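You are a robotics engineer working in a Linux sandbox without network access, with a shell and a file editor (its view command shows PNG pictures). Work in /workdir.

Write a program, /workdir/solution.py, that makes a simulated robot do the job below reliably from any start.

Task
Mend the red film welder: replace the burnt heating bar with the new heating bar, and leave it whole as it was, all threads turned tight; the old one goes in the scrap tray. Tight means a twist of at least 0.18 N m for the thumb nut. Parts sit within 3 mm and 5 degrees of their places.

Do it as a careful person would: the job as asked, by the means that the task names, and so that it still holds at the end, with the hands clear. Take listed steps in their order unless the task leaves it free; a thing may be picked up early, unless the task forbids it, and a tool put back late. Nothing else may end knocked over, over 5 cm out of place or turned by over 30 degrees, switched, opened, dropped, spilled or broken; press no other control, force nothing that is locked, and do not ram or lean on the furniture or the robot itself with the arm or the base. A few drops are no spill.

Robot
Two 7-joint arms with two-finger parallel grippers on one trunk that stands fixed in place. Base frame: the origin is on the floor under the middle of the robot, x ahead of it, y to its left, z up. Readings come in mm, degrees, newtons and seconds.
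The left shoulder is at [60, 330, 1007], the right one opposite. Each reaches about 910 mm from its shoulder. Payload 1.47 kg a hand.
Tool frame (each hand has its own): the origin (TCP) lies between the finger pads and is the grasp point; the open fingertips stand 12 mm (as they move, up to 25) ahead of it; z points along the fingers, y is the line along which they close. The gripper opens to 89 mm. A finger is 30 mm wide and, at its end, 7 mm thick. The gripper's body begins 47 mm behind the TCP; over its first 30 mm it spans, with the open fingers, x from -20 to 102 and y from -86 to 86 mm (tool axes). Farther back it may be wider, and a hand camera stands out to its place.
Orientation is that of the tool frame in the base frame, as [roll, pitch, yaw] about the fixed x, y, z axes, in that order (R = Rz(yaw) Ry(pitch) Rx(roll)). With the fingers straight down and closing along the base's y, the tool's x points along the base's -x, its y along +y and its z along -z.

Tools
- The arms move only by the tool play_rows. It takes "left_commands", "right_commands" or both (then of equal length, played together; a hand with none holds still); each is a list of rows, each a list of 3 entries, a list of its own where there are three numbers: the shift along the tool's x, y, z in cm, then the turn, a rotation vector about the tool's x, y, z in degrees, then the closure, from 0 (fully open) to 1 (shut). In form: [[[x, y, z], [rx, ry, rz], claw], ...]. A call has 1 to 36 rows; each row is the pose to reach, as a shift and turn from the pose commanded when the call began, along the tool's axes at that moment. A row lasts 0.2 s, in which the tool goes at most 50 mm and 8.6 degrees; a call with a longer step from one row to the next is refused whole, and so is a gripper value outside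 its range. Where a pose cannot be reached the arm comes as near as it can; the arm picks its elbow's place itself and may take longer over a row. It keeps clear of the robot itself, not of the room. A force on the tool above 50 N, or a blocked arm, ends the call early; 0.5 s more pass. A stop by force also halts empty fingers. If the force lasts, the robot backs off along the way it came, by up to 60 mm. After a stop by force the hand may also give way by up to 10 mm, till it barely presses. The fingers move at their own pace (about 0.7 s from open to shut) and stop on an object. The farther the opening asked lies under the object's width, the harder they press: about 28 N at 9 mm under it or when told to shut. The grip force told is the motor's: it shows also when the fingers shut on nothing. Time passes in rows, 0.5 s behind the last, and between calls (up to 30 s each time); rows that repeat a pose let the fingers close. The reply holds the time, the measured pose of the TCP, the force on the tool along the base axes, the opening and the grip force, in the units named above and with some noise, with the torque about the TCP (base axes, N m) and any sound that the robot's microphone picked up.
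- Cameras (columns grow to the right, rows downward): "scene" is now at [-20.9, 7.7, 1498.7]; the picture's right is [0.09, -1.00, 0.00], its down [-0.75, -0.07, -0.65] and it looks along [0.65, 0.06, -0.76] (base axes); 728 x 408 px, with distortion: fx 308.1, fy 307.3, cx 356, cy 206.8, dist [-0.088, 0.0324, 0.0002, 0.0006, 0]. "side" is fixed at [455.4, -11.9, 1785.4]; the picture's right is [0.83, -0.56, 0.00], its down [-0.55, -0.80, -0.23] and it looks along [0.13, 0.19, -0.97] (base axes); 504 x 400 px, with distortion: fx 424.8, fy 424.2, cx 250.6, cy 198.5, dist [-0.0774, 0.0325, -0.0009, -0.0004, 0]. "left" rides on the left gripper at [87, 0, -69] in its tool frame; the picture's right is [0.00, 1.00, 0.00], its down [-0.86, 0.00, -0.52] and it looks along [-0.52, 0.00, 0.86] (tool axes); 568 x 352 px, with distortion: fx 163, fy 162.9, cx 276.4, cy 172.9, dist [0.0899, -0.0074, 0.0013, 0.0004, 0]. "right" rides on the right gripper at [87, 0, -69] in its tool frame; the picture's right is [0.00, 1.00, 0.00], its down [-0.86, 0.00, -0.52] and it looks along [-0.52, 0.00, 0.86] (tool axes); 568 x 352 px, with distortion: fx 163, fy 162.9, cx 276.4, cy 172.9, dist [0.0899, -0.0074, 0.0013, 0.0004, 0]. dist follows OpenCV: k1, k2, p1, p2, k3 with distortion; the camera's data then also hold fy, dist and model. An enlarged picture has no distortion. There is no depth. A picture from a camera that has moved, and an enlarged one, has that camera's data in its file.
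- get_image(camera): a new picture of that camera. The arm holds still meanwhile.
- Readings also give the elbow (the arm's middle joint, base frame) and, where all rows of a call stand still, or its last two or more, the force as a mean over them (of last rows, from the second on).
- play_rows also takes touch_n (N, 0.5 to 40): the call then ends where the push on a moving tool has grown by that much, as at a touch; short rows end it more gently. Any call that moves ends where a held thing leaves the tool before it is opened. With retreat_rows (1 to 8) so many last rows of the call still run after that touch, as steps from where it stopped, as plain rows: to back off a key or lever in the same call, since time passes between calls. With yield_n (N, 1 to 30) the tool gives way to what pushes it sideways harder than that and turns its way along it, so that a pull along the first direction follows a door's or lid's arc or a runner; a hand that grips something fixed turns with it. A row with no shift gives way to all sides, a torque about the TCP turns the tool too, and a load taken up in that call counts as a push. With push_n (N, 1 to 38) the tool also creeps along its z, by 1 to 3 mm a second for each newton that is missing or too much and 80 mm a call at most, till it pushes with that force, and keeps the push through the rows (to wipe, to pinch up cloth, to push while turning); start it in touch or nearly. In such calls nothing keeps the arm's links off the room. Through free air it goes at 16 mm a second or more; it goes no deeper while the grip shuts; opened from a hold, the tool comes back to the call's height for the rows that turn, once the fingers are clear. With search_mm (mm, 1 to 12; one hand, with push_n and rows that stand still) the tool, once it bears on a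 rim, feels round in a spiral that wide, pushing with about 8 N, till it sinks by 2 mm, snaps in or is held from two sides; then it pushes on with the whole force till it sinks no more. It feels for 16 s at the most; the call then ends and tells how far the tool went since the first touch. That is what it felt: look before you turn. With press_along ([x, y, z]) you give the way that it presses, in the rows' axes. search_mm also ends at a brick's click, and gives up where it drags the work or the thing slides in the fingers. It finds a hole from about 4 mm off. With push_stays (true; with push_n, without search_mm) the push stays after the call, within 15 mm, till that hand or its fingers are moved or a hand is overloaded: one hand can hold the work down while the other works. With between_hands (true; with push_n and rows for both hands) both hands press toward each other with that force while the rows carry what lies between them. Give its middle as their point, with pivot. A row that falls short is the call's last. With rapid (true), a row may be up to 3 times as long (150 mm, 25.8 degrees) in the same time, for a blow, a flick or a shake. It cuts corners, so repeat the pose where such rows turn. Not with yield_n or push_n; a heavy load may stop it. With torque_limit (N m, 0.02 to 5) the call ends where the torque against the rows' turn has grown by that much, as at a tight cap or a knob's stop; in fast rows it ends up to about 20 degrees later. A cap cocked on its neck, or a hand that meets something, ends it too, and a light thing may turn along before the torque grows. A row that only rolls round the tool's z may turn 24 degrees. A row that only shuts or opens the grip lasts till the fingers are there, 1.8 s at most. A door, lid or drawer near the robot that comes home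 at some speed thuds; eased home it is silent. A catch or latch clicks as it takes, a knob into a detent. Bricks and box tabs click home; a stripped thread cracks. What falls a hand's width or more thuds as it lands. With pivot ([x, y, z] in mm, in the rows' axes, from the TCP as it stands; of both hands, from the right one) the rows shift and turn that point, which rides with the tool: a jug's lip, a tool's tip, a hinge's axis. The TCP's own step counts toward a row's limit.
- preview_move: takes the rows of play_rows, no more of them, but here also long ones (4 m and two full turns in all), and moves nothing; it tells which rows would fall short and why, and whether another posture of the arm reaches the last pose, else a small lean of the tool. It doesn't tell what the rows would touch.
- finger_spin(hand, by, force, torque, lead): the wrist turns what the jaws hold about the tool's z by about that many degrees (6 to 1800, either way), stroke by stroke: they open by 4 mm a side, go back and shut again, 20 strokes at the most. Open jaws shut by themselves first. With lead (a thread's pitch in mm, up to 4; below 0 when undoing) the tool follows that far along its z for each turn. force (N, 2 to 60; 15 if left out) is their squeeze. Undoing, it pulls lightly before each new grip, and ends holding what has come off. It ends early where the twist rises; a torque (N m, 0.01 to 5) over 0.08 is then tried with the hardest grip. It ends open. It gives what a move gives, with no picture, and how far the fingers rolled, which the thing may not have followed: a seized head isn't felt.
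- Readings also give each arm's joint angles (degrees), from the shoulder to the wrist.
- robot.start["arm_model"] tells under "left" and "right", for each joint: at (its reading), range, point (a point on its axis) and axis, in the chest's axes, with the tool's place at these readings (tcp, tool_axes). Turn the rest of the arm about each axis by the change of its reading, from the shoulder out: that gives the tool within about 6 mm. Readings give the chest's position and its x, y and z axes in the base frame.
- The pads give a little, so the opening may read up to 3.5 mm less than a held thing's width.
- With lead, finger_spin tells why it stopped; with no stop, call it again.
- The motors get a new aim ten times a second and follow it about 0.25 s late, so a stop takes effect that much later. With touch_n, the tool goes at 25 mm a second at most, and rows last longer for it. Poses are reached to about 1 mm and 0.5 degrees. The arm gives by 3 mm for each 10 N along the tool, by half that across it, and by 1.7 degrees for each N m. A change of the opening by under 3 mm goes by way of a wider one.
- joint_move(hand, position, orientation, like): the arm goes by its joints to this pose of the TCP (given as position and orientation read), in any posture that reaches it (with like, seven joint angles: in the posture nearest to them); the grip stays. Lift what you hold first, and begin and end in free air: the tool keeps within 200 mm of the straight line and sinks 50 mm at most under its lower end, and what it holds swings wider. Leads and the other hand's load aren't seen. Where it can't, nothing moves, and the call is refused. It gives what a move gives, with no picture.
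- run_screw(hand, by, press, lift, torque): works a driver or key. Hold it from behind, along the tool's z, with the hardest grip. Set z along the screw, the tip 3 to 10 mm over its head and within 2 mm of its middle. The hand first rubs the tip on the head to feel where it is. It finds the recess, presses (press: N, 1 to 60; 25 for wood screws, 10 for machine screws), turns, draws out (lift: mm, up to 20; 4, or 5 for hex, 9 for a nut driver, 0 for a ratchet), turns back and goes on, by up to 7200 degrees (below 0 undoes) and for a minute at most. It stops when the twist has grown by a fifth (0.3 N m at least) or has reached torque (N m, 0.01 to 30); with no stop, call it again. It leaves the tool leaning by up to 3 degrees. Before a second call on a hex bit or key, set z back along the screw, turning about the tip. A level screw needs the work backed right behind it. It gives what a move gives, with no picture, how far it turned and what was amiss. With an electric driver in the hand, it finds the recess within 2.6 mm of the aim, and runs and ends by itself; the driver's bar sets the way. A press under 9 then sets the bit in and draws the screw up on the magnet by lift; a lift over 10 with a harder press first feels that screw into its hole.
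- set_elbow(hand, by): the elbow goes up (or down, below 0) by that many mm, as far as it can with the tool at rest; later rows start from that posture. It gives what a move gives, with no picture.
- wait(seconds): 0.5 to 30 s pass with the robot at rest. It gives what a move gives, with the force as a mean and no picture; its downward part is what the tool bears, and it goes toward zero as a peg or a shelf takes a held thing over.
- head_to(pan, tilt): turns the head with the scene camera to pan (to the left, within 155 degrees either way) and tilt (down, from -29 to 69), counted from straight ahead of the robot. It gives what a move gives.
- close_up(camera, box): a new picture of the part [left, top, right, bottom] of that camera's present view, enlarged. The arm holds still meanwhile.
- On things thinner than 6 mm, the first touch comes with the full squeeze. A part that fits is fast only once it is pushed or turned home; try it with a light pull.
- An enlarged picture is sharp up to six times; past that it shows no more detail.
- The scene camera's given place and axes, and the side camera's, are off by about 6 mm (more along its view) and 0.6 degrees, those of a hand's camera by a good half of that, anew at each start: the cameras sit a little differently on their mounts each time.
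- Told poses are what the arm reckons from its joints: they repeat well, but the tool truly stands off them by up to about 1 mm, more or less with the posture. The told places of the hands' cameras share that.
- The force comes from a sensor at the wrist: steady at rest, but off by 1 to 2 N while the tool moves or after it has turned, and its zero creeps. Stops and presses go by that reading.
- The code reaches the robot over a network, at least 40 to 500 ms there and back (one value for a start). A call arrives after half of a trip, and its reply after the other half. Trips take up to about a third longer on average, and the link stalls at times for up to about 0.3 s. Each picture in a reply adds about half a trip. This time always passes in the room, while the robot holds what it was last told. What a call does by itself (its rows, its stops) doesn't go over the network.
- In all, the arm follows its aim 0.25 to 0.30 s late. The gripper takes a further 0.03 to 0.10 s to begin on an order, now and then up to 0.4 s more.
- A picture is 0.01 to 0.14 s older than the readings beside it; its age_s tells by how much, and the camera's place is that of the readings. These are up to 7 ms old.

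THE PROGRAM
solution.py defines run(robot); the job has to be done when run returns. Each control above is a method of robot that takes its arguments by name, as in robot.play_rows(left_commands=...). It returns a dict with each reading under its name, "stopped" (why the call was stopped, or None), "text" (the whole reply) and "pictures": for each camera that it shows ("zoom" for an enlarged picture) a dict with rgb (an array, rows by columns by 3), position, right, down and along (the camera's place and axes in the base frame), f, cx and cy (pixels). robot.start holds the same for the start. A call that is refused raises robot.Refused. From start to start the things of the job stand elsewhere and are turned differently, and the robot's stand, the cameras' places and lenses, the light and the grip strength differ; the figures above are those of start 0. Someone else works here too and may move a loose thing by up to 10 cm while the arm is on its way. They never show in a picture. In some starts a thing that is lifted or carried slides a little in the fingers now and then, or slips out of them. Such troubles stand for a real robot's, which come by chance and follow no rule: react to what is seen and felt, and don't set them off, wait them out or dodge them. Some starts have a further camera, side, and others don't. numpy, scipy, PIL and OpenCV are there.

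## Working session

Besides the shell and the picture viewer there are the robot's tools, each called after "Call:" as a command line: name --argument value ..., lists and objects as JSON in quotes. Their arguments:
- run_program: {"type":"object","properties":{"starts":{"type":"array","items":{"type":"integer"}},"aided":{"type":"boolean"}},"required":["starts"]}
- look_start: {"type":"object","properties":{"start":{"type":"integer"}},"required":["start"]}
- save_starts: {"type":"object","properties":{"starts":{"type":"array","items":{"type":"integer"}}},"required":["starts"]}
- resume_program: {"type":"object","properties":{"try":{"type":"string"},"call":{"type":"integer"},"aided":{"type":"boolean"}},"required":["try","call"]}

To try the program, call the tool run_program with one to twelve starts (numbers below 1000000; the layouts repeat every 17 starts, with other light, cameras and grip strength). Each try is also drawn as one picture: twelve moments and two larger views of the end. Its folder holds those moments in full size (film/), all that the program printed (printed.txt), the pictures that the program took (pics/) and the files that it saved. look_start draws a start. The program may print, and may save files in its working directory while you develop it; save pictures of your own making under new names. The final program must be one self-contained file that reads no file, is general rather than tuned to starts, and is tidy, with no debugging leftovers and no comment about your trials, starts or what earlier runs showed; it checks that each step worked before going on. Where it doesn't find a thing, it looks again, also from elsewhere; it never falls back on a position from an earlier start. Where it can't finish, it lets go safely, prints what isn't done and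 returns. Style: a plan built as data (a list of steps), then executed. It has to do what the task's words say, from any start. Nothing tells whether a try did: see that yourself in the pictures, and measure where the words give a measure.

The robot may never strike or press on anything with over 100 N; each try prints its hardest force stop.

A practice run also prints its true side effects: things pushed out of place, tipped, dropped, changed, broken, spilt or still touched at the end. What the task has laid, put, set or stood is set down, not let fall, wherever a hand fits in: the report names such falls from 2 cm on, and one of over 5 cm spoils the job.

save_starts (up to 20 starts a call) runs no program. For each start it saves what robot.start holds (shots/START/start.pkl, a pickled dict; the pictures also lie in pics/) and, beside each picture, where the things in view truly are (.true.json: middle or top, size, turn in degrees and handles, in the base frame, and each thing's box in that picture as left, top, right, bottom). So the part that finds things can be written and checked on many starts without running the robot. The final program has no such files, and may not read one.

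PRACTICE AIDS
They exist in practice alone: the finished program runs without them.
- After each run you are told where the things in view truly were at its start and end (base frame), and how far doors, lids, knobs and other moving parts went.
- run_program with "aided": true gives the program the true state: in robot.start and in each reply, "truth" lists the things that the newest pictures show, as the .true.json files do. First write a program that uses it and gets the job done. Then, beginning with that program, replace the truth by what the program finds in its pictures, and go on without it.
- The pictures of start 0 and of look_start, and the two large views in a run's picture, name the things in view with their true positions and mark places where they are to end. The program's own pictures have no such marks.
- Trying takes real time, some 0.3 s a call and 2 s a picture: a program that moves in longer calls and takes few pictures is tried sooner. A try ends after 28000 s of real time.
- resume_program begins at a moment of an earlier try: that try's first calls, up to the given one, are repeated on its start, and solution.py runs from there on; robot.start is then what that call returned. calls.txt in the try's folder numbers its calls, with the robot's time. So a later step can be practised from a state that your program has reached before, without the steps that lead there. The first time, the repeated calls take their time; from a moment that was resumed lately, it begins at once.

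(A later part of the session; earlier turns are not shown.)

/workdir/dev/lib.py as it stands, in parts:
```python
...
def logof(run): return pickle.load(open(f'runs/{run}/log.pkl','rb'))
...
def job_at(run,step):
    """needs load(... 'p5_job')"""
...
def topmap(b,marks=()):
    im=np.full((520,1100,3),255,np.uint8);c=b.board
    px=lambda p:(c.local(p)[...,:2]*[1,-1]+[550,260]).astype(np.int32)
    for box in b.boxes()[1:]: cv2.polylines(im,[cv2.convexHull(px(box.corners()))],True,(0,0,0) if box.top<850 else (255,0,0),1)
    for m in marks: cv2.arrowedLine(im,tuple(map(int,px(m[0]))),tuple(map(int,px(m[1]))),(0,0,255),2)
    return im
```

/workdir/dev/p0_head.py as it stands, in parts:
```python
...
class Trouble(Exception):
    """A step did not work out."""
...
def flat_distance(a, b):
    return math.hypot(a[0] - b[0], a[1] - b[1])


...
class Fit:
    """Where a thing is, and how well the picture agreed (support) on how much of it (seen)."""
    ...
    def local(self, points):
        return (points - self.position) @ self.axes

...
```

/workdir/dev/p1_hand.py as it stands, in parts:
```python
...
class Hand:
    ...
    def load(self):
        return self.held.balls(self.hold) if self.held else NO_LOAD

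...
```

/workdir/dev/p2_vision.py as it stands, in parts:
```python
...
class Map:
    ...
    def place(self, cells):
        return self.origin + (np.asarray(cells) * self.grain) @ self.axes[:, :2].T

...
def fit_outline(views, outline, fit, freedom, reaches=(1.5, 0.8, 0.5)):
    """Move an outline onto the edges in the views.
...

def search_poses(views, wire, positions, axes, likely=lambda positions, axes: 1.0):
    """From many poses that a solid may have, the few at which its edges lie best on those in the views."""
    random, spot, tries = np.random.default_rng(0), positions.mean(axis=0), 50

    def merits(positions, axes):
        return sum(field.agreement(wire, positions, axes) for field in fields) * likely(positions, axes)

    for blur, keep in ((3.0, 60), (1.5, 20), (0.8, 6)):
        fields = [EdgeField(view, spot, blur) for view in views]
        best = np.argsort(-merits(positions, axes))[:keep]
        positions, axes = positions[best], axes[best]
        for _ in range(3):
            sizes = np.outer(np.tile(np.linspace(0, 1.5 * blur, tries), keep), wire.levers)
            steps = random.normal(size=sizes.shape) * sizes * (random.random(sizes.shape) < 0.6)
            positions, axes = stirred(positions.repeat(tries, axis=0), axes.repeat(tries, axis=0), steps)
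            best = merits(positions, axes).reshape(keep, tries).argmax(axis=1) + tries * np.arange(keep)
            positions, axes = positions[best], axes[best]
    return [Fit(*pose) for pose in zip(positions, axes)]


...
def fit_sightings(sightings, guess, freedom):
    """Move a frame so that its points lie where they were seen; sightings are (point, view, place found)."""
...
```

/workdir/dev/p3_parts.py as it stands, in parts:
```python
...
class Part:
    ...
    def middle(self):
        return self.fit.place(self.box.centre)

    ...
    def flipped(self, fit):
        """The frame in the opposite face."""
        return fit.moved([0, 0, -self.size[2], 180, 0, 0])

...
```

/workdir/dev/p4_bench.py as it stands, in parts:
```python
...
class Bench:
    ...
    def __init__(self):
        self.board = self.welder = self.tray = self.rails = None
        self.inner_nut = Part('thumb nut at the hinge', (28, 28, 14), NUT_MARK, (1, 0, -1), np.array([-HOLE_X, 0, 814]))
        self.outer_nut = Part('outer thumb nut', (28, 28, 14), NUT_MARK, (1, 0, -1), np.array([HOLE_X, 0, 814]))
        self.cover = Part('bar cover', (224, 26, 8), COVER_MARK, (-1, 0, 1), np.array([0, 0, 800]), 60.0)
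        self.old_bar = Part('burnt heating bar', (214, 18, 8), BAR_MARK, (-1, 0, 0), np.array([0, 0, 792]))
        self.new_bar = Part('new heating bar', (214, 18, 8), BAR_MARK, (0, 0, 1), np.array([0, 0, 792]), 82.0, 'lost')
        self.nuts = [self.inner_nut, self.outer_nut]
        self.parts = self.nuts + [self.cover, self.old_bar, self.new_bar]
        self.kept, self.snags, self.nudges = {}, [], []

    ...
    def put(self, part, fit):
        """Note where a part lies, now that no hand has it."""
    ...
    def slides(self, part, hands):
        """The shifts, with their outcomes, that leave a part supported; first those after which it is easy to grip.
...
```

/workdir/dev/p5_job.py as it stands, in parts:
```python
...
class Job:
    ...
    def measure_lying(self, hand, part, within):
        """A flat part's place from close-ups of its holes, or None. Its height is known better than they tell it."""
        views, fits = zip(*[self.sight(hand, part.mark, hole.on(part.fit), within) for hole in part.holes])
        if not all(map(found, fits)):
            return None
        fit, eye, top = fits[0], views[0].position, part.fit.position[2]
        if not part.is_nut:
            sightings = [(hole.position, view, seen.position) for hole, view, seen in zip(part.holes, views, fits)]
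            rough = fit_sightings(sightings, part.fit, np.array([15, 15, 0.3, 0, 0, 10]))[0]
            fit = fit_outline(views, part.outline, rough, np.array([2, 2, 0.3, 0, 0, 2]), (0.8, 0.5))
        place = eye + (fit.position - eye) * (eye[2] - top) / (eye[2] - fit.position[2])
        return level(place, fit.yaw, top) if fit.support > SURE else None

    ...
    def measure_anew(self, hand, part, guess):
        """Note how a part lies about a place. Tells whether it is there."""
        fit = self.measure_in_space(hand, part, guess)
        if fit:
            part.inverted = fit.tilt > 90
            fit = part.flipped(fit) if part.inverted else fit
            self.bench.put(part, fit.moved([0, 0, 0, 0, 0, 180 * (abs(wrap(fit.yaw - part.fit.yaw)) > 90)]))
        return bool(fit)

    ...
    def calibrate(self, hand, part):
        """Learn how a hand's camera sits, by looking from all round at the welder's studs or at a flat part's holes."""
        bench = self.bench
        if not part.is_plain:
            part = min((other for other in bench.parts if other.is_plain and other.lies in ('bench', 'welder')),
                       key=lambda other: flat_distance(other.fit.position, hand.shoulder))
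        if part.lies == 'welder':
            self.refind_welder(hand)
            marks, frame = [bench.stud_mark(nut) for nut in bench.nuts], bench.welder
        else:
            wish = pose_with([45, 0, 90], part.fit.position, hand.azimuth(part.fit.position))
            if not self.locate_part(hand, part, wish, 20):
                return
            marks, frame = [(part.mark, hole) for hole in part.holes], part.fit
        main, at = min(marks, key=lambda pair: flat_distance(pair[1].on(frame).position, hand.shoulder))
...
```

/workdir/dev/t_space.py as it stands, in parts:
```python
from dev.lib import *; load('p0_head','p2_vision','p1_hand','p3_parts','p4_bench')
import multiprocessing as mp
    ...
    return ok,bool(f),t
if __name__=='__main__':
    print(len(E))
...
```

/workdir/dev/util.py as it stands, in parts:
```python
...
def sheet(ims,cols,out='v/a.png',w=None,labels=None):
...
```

```bash
cd /workdir && ./py <<'E'
from dev.ed import *
sub(J,"""            rough = fit_sightings(sightings, part.fit, np.array([15, 15, 0.3, 0, 0, 10]))[0]
            fit = fit_outline(views, part.outline, rough, np.array([2, 2, 0.3, 0, 0, 2]), (0.8, 0.5))
""","""            depth = 0.3 if hand.calibrated else 5.0
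            rough = fit_sightings(sightings, part.fit, np.array([15, 15, depth, 0, 0, 10]))[0]
            fit = fit_outline(views, part.outline, rough, np.array([2, 2, depth, 0, depth / 10, 2]), (0.8, 0.5))
""")
sub(J,'''        """Note how a part lies about a place. Tells whether it is there."""
''','''        """Note how a part lies about a place. Tells whether it is there."""
        if not hand.calibrated:
            with contextlib.suppress(Trouble):
                self.calibrate(hand, part)
''')
sub(J,"""        if not part.is_plain:
            part = min((other for other in bench.parts if other.is_plain and other.lies in ('bench', 'welder')),
                       key=lambda other: flat_distance(other.fit.position, hand.shoulder))
""","""        flat = [other for other in bench.parts if other.is_plain and other.lies in ('bench', 'welder')]
        if not flat:
            raise Trouble(f'there is nothing to check the {hand.name} camera by')
        if part not in flat:
            part = min(flat, key=lambda other: flat_distance(other.fit.position, hand.shoulder))
""")
E
cat > dev/t_n2.py <<'E'
from dev.lib import *
load('p0_head','p2_vision','p1_hand','p3_parts','p4_bench','p5_job')
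def state(run,step,name,k):
    j=job_at(run,step);b=j.bench;p=getattr(b,name);r=logof(run)[k][3];f=Fit(r[1],r[2])
    p.inverted=f.tilt>90;b.put(p,p.flipped(f) if p.inverted else f);return j,b,p
CASES=[('030_start70',3,'inner_nut',None),('030_start71',3,'inner_nut',24),('030_start72',2,'outer_nut',23)]
def lastfound(run): return [k for k,e in enumerate(logof(run)) if e[0]=='search_pose' and e[3]][-1]
if __name__=='__main__':
    ims=[]
    for run,step,name,k in CASES:
        j,b,p=state(run,step,name,lastfound(run));S=b.slides(p,j.hands)
        print(run,p.middle.round(),'axis',p.fit.axes[:,2].round(2),'welder-local',b.welder.local(p.middle).round(),[round(flat_distance(h.shoulder,p.middle)) for h in j.hands],'slides',[s.round()[:2].tolist() for s,o in S[:12]],len(S))
        ims.append(topmap(b,[(p.middle,p.middle+s) for s,o in S]))
    sheet(ims,2,w=750)
E
python3 -m dev.t_n2
```

```text
030_start70 [675. 186. 753.] axis [0.89 0.46 0.01] welder-local [-60. -60. 753.] [632, 803] slides [[-20.0, -10.0], [-22.0, 1.0], [-12.0, -19.0], [1.0, 22.0], [-19.0, 12.0], [-1.0, -22.0], [-10.0, 20.0], [10.0, -20.0]] 8
030_start71 [645. 313. 747.] axis [0. 0. 1.] welder-local [-171.  -51.  747.] [586, 870] slides [[-4.0, -22.0], [-7.0, 21.0], [-8.0, -44.0]] 3
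030_start72 [ 733. -285.  754.] axis [-0.02  1.    0.01] welder-local [133.  -9. 754.] [911, 674] slides [[22.0, 1.0]] 1
```

View /workdir/v/a.png

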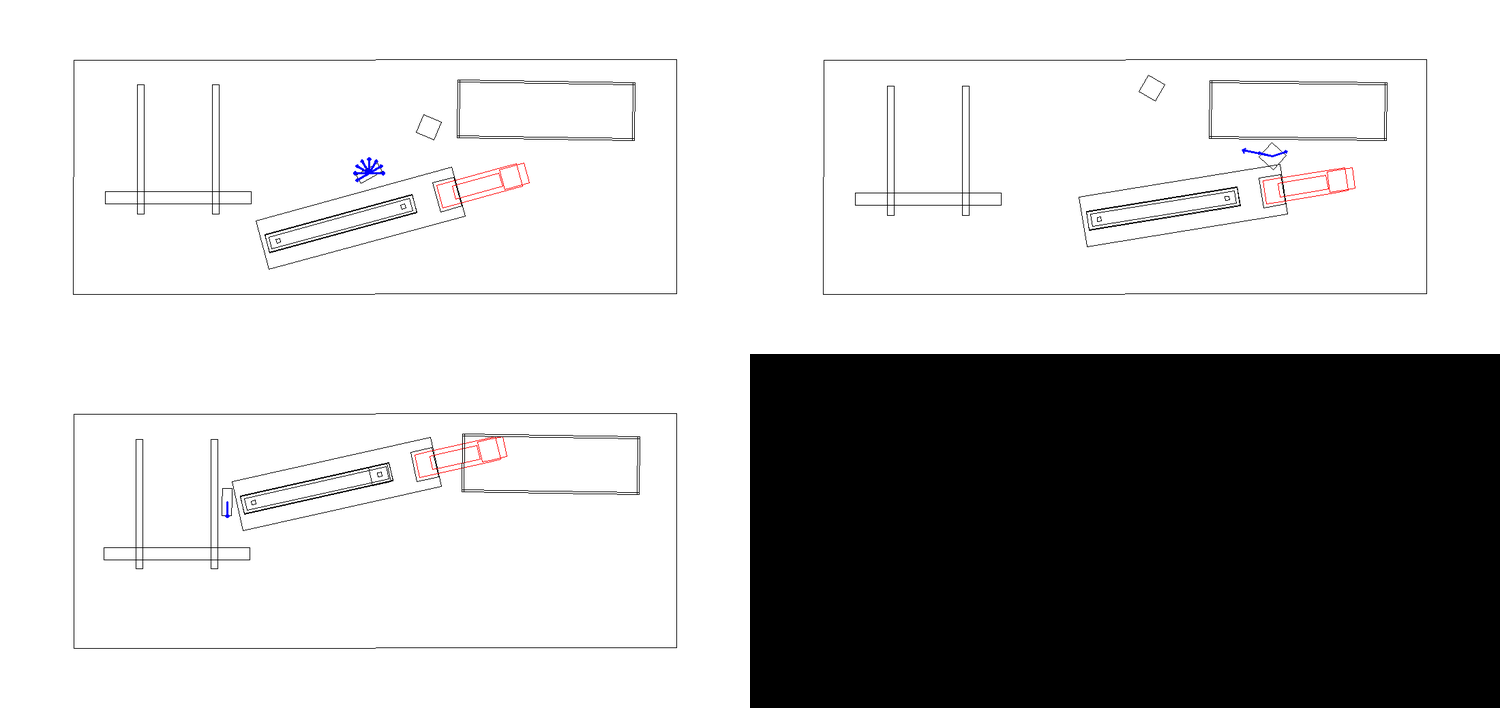

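```bash
cd /workdir && ls dev runs | head -120 && wc -l dev/p*.py && cat build.sh mocks.sh
```

```text
dev:
base.py
ds.py
e1.py
ed.py
fk.py
h_drops.py
h_flip.py
lib.py
mock.py
mont.py
old_p3.py
p0_head.py
p1_hand.py
p2_vision.py
p3_parts.py
p4_bench.py
p5_job.py
p9_debug.py
t_bar.py
t_cls.py
t_cls2.py
t_false.py
t_false2.py
t_geo.py
t_lum.py
t_n2.py
t_nudge.py
t_nut.py
t_score.py
t_space.py
t_survey.py
util.py

runs:
002_start2
003_start0
004_start0
005_start0
006_start0
007_start0
008_start0
008_start10
008_start11
008_start2
008_start4
008_start9
009_start0
010_start17
010_start34
010_start51
010_start68
012_start0
012_start6
013_start0
013_start13
013_start9
014_start0
014_start2
014_start6
014_start9
015_start0
016_start0
016_start1
016_start13
016_start2
016_start6
016_start9
017_start10
017_start11
017_start12
017_start14
017_start15
017_start16
017_start2
017_start3
017_start4
017_start5
017_start7
017_start8
018_start7
019_start7
020_start12
021_start18
021_start19
021_start21
021_start22
021_start23
021_start24
021_start25
021_start26
021_start28
021_start29
021_start3
021_start33
022_start0
023_start0
023_start12
023_start3
023_start5
024_start0
024_start12
024_start3
025_start3
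026_start3
027_start3
028_start36
028_start37
028_start38
028_start40
028_start41
028_start42
028_start43
028_start44
028_start45
028_start47
028_start49
028_start50
029_start52
029_start53
   165 dev/p0_head.py
   290 dev/p1_hand.py
   550 dev/p2_vision.py
   277 dev/p3_parts.py
   403 dev/p4_bench.py
   809 dev/p5_job.py
   178 dev/p9_debug.py
  2672 total
#!/bin/sh
cd /workdir && cat dev/p0_head.py dev/p1_hand.py dev/p2_vision.py dev/p3_parts.py dev/p4_bench.py dev/p5_job.py "$@" > solution.py && python3 -m py_compile solution.py && wc -l solution.py
#!/bin/bash
cd /workdir; rm -f /tmp/map_*.png; A=();B=();i=0; for x in "$@"; do if ((i++%2)); then A+=($x); else B+=($x); fi; done
timeout 560 python3 -m dev.mock "${A[@]}" > /tmp/m1.txt 2>&1 & timeout 560 python3 -m dev.mock "${B[@]}" > /tmp/m2.txt 2>&1; wait
cat /tmp/m1.txt /tmp/m2.txt | cut -c1-150 | uniq | grep -v "^Not done" | sed ':a;N;$!ba;s/mended.\n/mended./g' | head -70
python3 -c "
from dev.util import *
sheet([np.array(Image.open(f)) for f in sorted(glob.glob('/tmp/map_*.png'))],3)"
```

```bash
cd /workdir && cat dev/p5_job.py | sed -n 1,420p
```

```text
# ---------------------------------------------------------------- the work

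SURE = 0.6
ATTEMPTS = 6
THREAD_TURN = THREAD_TRAVEL * 360 / PITCH
SNUG_TWIST, TIGHT_TWIST, AIMED_TWIST, HARDEST_TWIST = 0.16, 0.18, 0.26, 0.55
HEAD_TURNS = [(0, 0), (25, 0), (-25, 0), (0, -12), (55, 0), (-55, 0), (100, 0), (-100, 0)]
CALIBRATION_LOOKS = [(-110, (0, 0, 55)), (-60, (85, 50, 75)), (0, (0, 0, 55)), (0, (60, -70, 120)),
                     (60, (90, -30, 65)), (110, (0, 0, 55))]


def found(fit):
    return fit.support > SURE and fit.seen > 0.7


class Job:
    """The steps of the repair and the skills they are made of."""

    def __init__(self, robot):
        self.robot, self.bench = robot, Bench()
        self.hands = [Hand(robot, 'left'), Hand(robot, 'right')]
        self.scene_welder, self.empty_places = None, []

    # Moving.

    def check_move(self, hand, stopped=None):
        part = hand.held
        if part and hand.gap < part.size[1] - 6:
            part.fit, part.lies, hand.held = hand.hold.on(hand.frame), 'lost', None
            raise Trouble(f'the {part.name} slipped out of the fingers')
        if stopped:
            raise Trouble(f'the {hand.name} hand was stopped: {stopped}')

    def shift(self, hand, *waypoints, **options):
        """A move that nothing should stop."""
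        self.check_move(hand, hand.move(*waypoints, **options))

    def feel(self, hand, pose, step, force=3.0):
        """A move that ends at a touch. Tells whether there was one."""
        stopped = hand.move(pose, step=step, touch_n=force)
        self.check_move(hand)
        return bool(stopped)

    def go(self, hand, pose, gap=None):
        """Through free air to a pose, with the other hand out of the way."""
        for other in self.hands:
            if other is not hand:
                self.park(other)
        self.travel(hand, pose, gap)

    def park(self, hand):
        if flat_distance(hand.aim, hand.rest) > 30:
            self.travel(hand, hand.rest, None)
            hand.unwind()

    def travel(self, hand, pose, gap):
        gap = hand.opening if gap is None or hand.held else gap
        way = hand.route(pose, self.bench.boxes(), TRAVEL_HEIGHT, max(gap, hand.gap))
        pace = dict(step=32.0) if hand.held else dict(step=65.0, turn=16.0, rapid=True)
        self.check_move(hand, hand.glide(*way, gap=gap, **pace))
        if pose is not hand.rest and np.abs(hand.pose - pose).max() > 10:
            self.park(hand)
            raise Trouble(f'the {hand.name} arm falls short')

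    def go_to_see(self, hand, points, wish, gap):
        gap = hand.gap if hand.held else gap
        self.go(hand, self.bench.viewpoint(hand, points, wish, gap, 10 if hand.calibrated else 18), gap)

    def hands_for(self, place):
        """The hands, the nearer one first."""
        return sorted(self.hands, key=lambda hand: flat_distance(hand.shoulder, place) + 60 * (not hand.calibrated))

    # Finding things from afar.

    def draw_back(self):
        """Bring both hands in toward the robot, clear of the bench and of the head camera's view."""
        for hand in self.hands:
            near = at_height(hand.aim, max(hand.aim[2], hand.rest[2]))
            near[0] = min(near[0], hand.rest[0])
            self.shift(hand, near, hand.rest, gap=FULL_GAP, step=65.0, turn=16.0, rapid=True)
            hand.unwind()

    def scene_picture(self):
        return View(self.robot.get_image(camera='scene')['pictures']['scene'])

    def scene_close_up(self, whole, points):
        return View(self.robot.close_up(camera='scene', box=whole.box_round(points))['pictures']['zoom'])

    def find_furniture(self):
        """Find welder, board and tray with the head camera, turning it until they are seen. Returns the picture."""
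        bench, (pan, tilt) = self.bench, self.hands[0].reply['head pan, tilt']
        for aside, down in HEAD_TURNS:
            if aside or down:
                self.robot.head_to(pan=float(np.clip(pan + aside, -150, 150)), tilt=tilt + down)
            whole = self.scene_picture()
            welder = find_welder(whole, whole.position + unit(bearing(whole.axes[:, 2])) * 700, 650)
            if welder.support < 0.45 or welder.seen < 0.9:
                continue
            around = block(1000, 460, BOARD_TOP, 900).on(find_board(whole, welder.position))
            view = self.scene_close_up(whole, around.corners())
            welder, board = find_welder(view, welder.position, 60, welder.yaw), find_board(view, welder.position)
            tray = find_tray(view, board.position, 450)
            if min(welder.support, board.support, tray.support) > 0.45:
                bench.set_welder(welder)
                bench.board, bench.tray, self.scene_welder = board, tray, welder
                return view
        raise Trouble('welder, board and tray are not all to be seen')

    def leave_out_known(self, view, part, places=('bench', 'welder')):
        """Hide the welder's arm and the parts in these places that could be taken for this one."""
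        view.hide(WELDER_ARM.on(self.bench.welder).corners())
        for other in self.bench.parts:
            if other is not part and other.lies in places and other.is_nut == part.is_nut:
                view.hide(other.box.on(other.fit).corners())
        return view

    def scene_guesses(self, part, floor):
        """Places where the head camera sees something like the part, the best first."""
        bench, top, whole = self.bench, floor + part.size[2], self.scene_picture()
        view = self.leave_out_known(self.scene_close_up(whole, BOARD.on(bench.board).corners()), part)
        view.keep(BOARD.on(bench.board).corners(0.98) + UP * (top - BOARD_TOP))
        view.hide(TRAY.on(bench.tray).corners(1.05))
        view.hide(WELDER_BASE.on(bench.welder).corners())
        fits = []
        for rough in search_part(view, part, bench.board.position, 440, top)[:2]:
            close = self.scene_close_up(whole, block(380, 380, floor, top).on(level(rough.position, 0)).corners())
            fits += search_part(self.leave_out_known(close, part), part, rough.position, 70, top)[:1]
        return sorted(fits, key=lambda fit: -fit.support)

    # Finding things closely, with a hand's camera.

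    @staticmethod
    def sight(hand, mark, guess, within):
        edges = guess.place(mark.edges(guess.local(hand.eye.on(hand.frame).position)).points)
        view = hand.look(np.vstack([edges + (within + 2) * unit(angle) for angle in range(0, 360, 90)]))
        return view, mark.find(view, guess, within)

    def look_from_above(self, hand, points, height=190.0, beyond=0.0):
        place = points.mean(axis=0)
        wish, gap = pose_with([65 - beyond, 0, height], place, hand.azimuth(place)), hand.gap if hand.held else FULL_GAP
        self.go(hand, self.bench.viewpoint(hand, points, wish, gap, 35), gap)
        return hand.look()

    def sight_welder(self, hand, nuts, guess, within, freedom):
        """Take the welder's place from close-ups of these nuts' studs. Tells whether they showed and agreed."""
        bench, sightings, fits = self.bench, [], []
        for mark, at in map(bench.stud_mark, nuts):
            view, fit = self.sight(hand, mark, at.on(guess), within)
            if not found(fit):
                return False
            sightings, fits = sightings + [(at.position, view, fit.position)], fits + [fit]
        welder, miss = fit_sightings(sightings, guess, freedom)
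        if miss > 0.8:
            return False
        bench.set_welder(level(welder.position, welder.yaw))
        for nut, fit in zip(nuts, fits):
            if nut.lies == 'welder':
                nut.fit = Fit(nut.fit.position, fit.axes)
        return True

    def refind_welder(self, hand):
        """Find the welder from high above. Its colour only gives hints: a place counts where both studs show."""
        known = self.bench.welder
        for height, beyond in ((150, 20), (200, 70), (230, -30)):
            view = self.look_from_above(hand, known.place([(x, 0, BED_TOP) for x in (-130, 119)]), height, beyond)
            hint = find_welder(view, known.position, 150, known.yaw)
            for guess in [known] + [hint.moved([along, 0, 0, 0, 0, 0]) for along in (0, 40, -40, 80)]:
                if self.sight_welder(hand, self.bench.nuts, guess, 25, np.array([20, 20, 3, 0, 0, 5])):
                    return
        raise Trouble('the welder is not where it was')

    def locate_welder(self, hand, nuts, wish):
        """Find the welder closely, by the tops of these nuts' studs, from about the wished pose."""
        bench = self.bench
        freedom = np.array([20, 20, 1, 0, 0, 5] if len(nuts) > 1 else [20, 20, 0, 0, 0, 0])
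        for within in (5, 14, 14):
            before = bench.welder
            rims = [mark.rim(at.on(before).position, 5) for mark, at in map(bench.stud_mark, nuts)]
            self.go_to_see(hand, np.vstack(rims), wish, 60.0)
            if self.sight_welder(hand, nuts, before, within, freedom):
                return
            if within > 5:
                self.refind_welder(hand)
                wish = np.append(bench.welder.place(before.local(wish[:3])), wish[3:])
        raise Trouble('the studs cannot be made out')

    def measure_lying(self, hand, part, within):
        """A flat part's place from close-ups of its holes, or None. Its height is known better than they tell it."""
        views, fits = zip(*[self.sight(hand, part.mark, hole.on(part.fit), within) for hole in part.holes])
        if not all(map(found, fits)):
            return None
        fit, eye, top = fits[0], views[0].position, part.fit.position[2]
        if not part.is_nut:
            sightings = [(hole.position, view, seen.position) for hole, view, seen in zip(part.holes, views, fits)]
            depth = 0.3 if hand.calibrated else 5.0
            rough = fit_sightings(sightings, part.fit, np.array([15, 15, depth, 0, 0, 10]))[0]
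            fit = fit_outline(views, part.outline, rough, np.array([2, 2, depth, 0, depth / 10, 2]), (0.8, 0.5))
        place = eye + (fit.position - eye) * (eye[2] - top) / (eye[2] - fit.position[2])
        return level(place, fit.yaw, top) if fit.support > SURE else None

    def measure_held(self, hand):
        """See how the part now lies in the fingers. It slides down most easily, and one picture shows depth poorly."""
        part = hand.held
        views = [hand.look(block(60, 50, -10, 0).on(hole.on(hand.hold.on(hand.frame))).corners(), at_load=True)
                 for hole in part.holes]
        guess = hand.hold.on(hand.frame)
        spread = np.array([2, 2, 3, 3, 3, 10] if part.is_nut else [4, 0.3, 2.5, 8, 2.5, 0.2])
        steps = np.random.default_rng(0).normal(size=(2000, 6)) * spread
        rough = search_poses(views, part.wire, *stirred(guess.position, guess.axes, steps))
        seen = best_of(polish(views, part.wire, fit) for fit in rough)
        sightings = [(hole.position, view, hole.on(seen).position) for hole, view in zip(part.holes, views)
                     if view.shows(view.project(hole.on(seen).position[None]))[0]]
        if seen.support > SURE and sightings:
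            leaning = Rotation.align_vectors(seen.axes[:, 2], guess.axes[:, 2])[0]
            if leaning.magnitude() > math.radians(6 if part.is_nut else 2):
                guess = Fit(guess.position, leaning.as_matrix() @ guess.axes)
            freedom = np.array([0.8, 0.8, 3, 0, 0, 0] if part.is_nut else [0.8, 0.8, 3, 0, 2, 0.5])
            hand.hold = fit_sightings(sightings, guess, freedom)[0].within(hand.frame)

    def measure_in_space(self, hand, part, guess):
        """From three sides: the place of a part that may lie at any height and tilt, or None."""
        bench, views = self.bench, []
        around = block(part.size[0] + 60, part.size[1] + 50, -20, 20).on(guess)
        for spot in ([20, -60, 105], [85, 0, 105], [20, 60, 105]):
            wish = pose_with(spot, guess.position, hand.azimuth(guess.position))
            self.go_to_see(hand, part.rims(guess, 12), wish, FULL_GAP)
            views.append(self.leave_out_known(hand.look(around.corners()), part, ('bench',)))
        below = part.balls(guess)[:, :3] * FLAT
        solids = [box for box in bench.solids(part) if box.distance(below + UP * box.top).min() < 50]
        floors = [box.top for box in solids if TABLE_TOP < box.top < STUD_TOP] + [bench.floor_under(part, guess)] * 3
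        floors += [TABLE_TOP] * 2 * int(bench.inside_board(below).min() < 20)
        return find_fallen(views, part, guess, solids, floors + [STUD_TOP] * (bench.off_studs(part, guess) < 30))

    def measure_anew(self, hand, part, guess):
        """Note how a part lies about a place. Tells whether it is there."""
        if not hand.calibrated:
            with contextlib.suppress(Trouble):
                self.calibrate(hand, part)
        fit = self.measure_in_space(hand, part, guess)
        if fit:
            part.inverted = fit.tilt > 90
            fit = part.flipped(fit) if part.inverted else fit
            self.bench.put(part, fit.moved([0, 0, 0, 0, 0, 180 * (abs(wrap(fit.yaw - part.fit.yaw)) > 90)]))
        return bool(fit)

    def guesses(self, part):
        """Places where a part may be: near its last place or below it, then anywhere on the board."""
        bench, last = self.bench, part.fit
        below = level(last.position, last.yaw, bench.floor_under(part, last) + part.size[2])
        board = [bench.board.place([x, 0, 0]) for x in (-330, -110, 110, 330)]
        if bench.off_studs(part, below) < 10:
            yield below
        for place in [last.position] + sorted(board, key=lambda place: flat_distance(place, last.position)):
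            view = self.look_from_above(self.hands_for(place)[0], (FLAT * place + UP * TRAY_RIM)[None], 200, 30)
            self.leave_out_known(view, part)
            fits = [fit for floor in (BOARD_TOP + 2, TRAY_RIM, BED_TOP + 6)
                    for fit in search_part(view, part, place, 200, floor + part.size[2]) if fit.support > 0.3]
            fresh = (fit for fit in sorted(fits, key=lambda fit: -fit.support) if not self.was_empty(fit))
            yield from (level(fit.position, fit.yaw, fit.position[2]) for fit in itertools.islice(fresh, 3))
            if place is last.position and not self.was_empty(below):
                yield below

    def was_empty(self, guess):
        return any(flat_distance(guess.position, other.position) < 12 and abs(wrap(guess.yaw - other.yaw, 180)) < 30
                   for other in self.empty_places[-40:])

    def refind(self, part):
        part.lies = 'lost'
        for guess in self.guesses(part):
            for hand in self.hands_for(guess.position):
                with contextlib.suppress(NoView):
                    if self.measure_anew(hand, part, guess):
                        return self.empty_places.clear()
                    break
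            self.empty_places.append(guess)
        raise Trouble(f'the {part.name} is not to be seen')

    def whereabouts(self, part):
        if part.lies == 'lost':
            self.refind(part)
        return part.lies

    def locate_part(self, hand, part, wish, within=12):
        """Find a loose part from about the wished pose. Tells whether it lies where it was thought to."""
        if part.is_plain:
            self.go_to_see(hand, part.rims(part.fit, within - 9), wish, 60.0)
            fit = self.measure_lying(hand, part, within)
            if fit:
                part.fit = fit
                return True
        elif self.measure_anew(hand, part, part.fit):
            return True
        self.refind(part)
        return False

    def calibrate(self, hand, part):
        """Learn how a hand's camera sits, by looking from all round at the welder's studs or at a flat part's holes."""
        bench = self.bench
        flat = [other for other in bench.parts if other.is_plain and other.lies in ('bench', 'welder')]
        if not flat:
            raise Trouble(f'there is nothing to check the {hand.name} camera by')
        if part not in flat:
            part = min(flat, key=lambda other: flat_distance(other.fit.position, hand.shoulder))
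        if part.lies == 'welder':
            self.refind_welder(hand)
            marks, frame = [bench.stud_mark(nut) for nut in bench.nuts], bench.welder
        else:
            wish = pose_with([45, 0, 90], part.fit.position, hand.azimuth(part.fit.position))
            if not self.locate_part(hand, part, wish, 20):
                return
            marks, frame = [(part.mark, hole) for hole in part.holes], part.fit
        main, at = min(marks, key=lambda pair: flat_distance(pair[1].on(frame).position, hand.shoulder))
        sightings, misses = [], []
        for turn, spot in sorted(CALIBRATION_LOOKS, key=lambda look: look[0] * hand.side):
            place = at.on(frame).position
            self.go_to_see(hand, main.rim(place, 8), pose_with(spot, place, hand.azimuth(place) + turn), 70.0)
            for mark, hole in marks:
                if hand.sees(hand.pose[None], mark.rim(hole.on(frame).position, 3), hand.gap)[0]:
                    view, fit = self.sight(hand, mark, hole.on(frame), 8 if len(sightings) > 4 else 20)
                    sightings += [(hole.position, view, fit.position)] * found(fit)
            if sightings:
                hand.camera_fix, frame, misses = solve_camera(sightings, frame)
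        good = sum(miss < 0.5 for miss in misses)
        if good < 5 or good < len(misses) - 2:
            hand.camera_fix = np.zeros(6)
            raise Trouble(f'the pictures of the {hand.name} camera do not agree')
        hand.calibrated = True
        if part.lies == 'welder':
            self.correct_survey(frame)
        else:
            part.fit = frame

    def correct_survey(self, welder):
        """The head camera is off by about the same for all that it saw."""
        bench, seen = self.bench, self.scene_welder
        bench.set_welder(welder)
        if seen and flat_distance(welder.position, seen.position) < 40:
            for fit in filter(None, (bench.board, bench.tray, bench.rails, bench.new_bar.fit)):
                fit.position = fit.position + FLAT * (welder.position - seen.position)
        self.scene_welder = None

    # Taking and setting down.

    def take(self, hand, part, pose, gap):
        """Go down round a part and shut the fingers on it."""
        self.go(hand, raised(pose, HOVER), gap)
        if self.feel(hand, pose, 5, 6.0) and hand.pose[2] > pose[2] + 2:
            if part.lies == 'bench':
                under_tips = [block(20, 4, TIP, TIP + 15, y=side * (gap / 2 + 4)) for side in (-1, 1)]
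                self.bench.snags += [box.on(hand.frame) for box in under_tips]
            self.shift(hand, raised(pose, HOVER))
            raise Trouble(f'the fingers met something beside the {part.name}')
        hand.settle(at_height(pose, max(pose[2], hand.aim[2])), 0.9)
        hand.set_gap(0)
        if abs(hand.gap - part.size[1] + 1) > 3.5:
            hand.set_gap(gap)
            self.shift(hand, raised(pose, HOVER))
            raise Trouble(f'the fingers did not get the {part.name}')

    def pick(self, hand, part, hold):
        """Lift a part. Tells False where the grasp has to be planned anew."""
        bench = self.bench
        if not hand.calibrated:
            self.calibrate(hand, part)
            return False
        wish = raised(bench.choose(hand, part, hold, [(part.fit, 0.0)])[1], HOVER)
        if part.lies == 'welder':
            self.locate_welder(hand, bench.nuts, wish)
        elif not self.locate_part(hand, part, wish) or part.lies == 'welder':
            return False
        cost, pose, _ = bench.choose(hand, part, hold, [(part.fit, 0.0)])
        if not np.isfinite(cost):
            return False
        self.take(hand, part, pose, part.size[1] + 16)
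        self.lift(hand, part, hold)
        return True

    def lift(self, hand, part, hold):
        hand.held, hand.hold, part.lies = part, hold, 'hand'
        self.bench.snags, self.bench.nudges = [], []
        top = raised(hand.aim, HOVER)
        self.shift(hand, raised(top, -8), step=4)
        self.shift(hand, top)

    def lower(self, hand, pose):
        """Lower a held part to about the pose, until it bears. Tells how far above the pose that was."""
        if not self.feel(hand, raised(pose, 4), 5, 5.0) and not self.feel(hand, raised(pose, -3), 0.8):
            self.feel(hand, raised(pose, -14), 1.2)
        return hand.pose[2] - pose[2]

    def release(self, hand, fit):
        """Let go of the held part, which stays at the fit."""
        part, hand.held = hand.held, None
        self.bench.put(part, fit)
        hand.set_gap(part.size[1] + 12)
        self.shift(hand, raised(hand.aim, HOVER), step=15)

    def place_for(self, hand, options):
        """The pose and the place for the held part. Where fingertips stand out below it, they set down first."""
        for rise in (0, 4, 8):
            lifted = [(Fit(fit.position + UP * rise, fit.axes), cost) for fit, cost in options]
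            cost, pose, target = self.bench.choose(hand, hand.held, hand.hold, lifted)
            if np.isfinite(cost):
                return pose, target
        raise Trouble(f'there is nowhere to set the {hand.held.name} down')

    def set_down(self, hand, options):
        """Set the held part down at the best of some places."""
        bench, part = self.bench, hand.held
        for _ in range(4):
            pose, target = self.place_for(hand, options)
            self.go(hand, raised(pose, HOVER))
            if hand.calibrated and not part.inverted:
                self.measure_held(hand)
                pose = hand.poses_for([hand.hold], [target])[0]
            self.shift(hand, raised(pose, HOVER - 10))
            if self.lower(hand, pose) < (6 if hand.calibrated else 10):
                fit = hand.hold.on(hand.frame)
```

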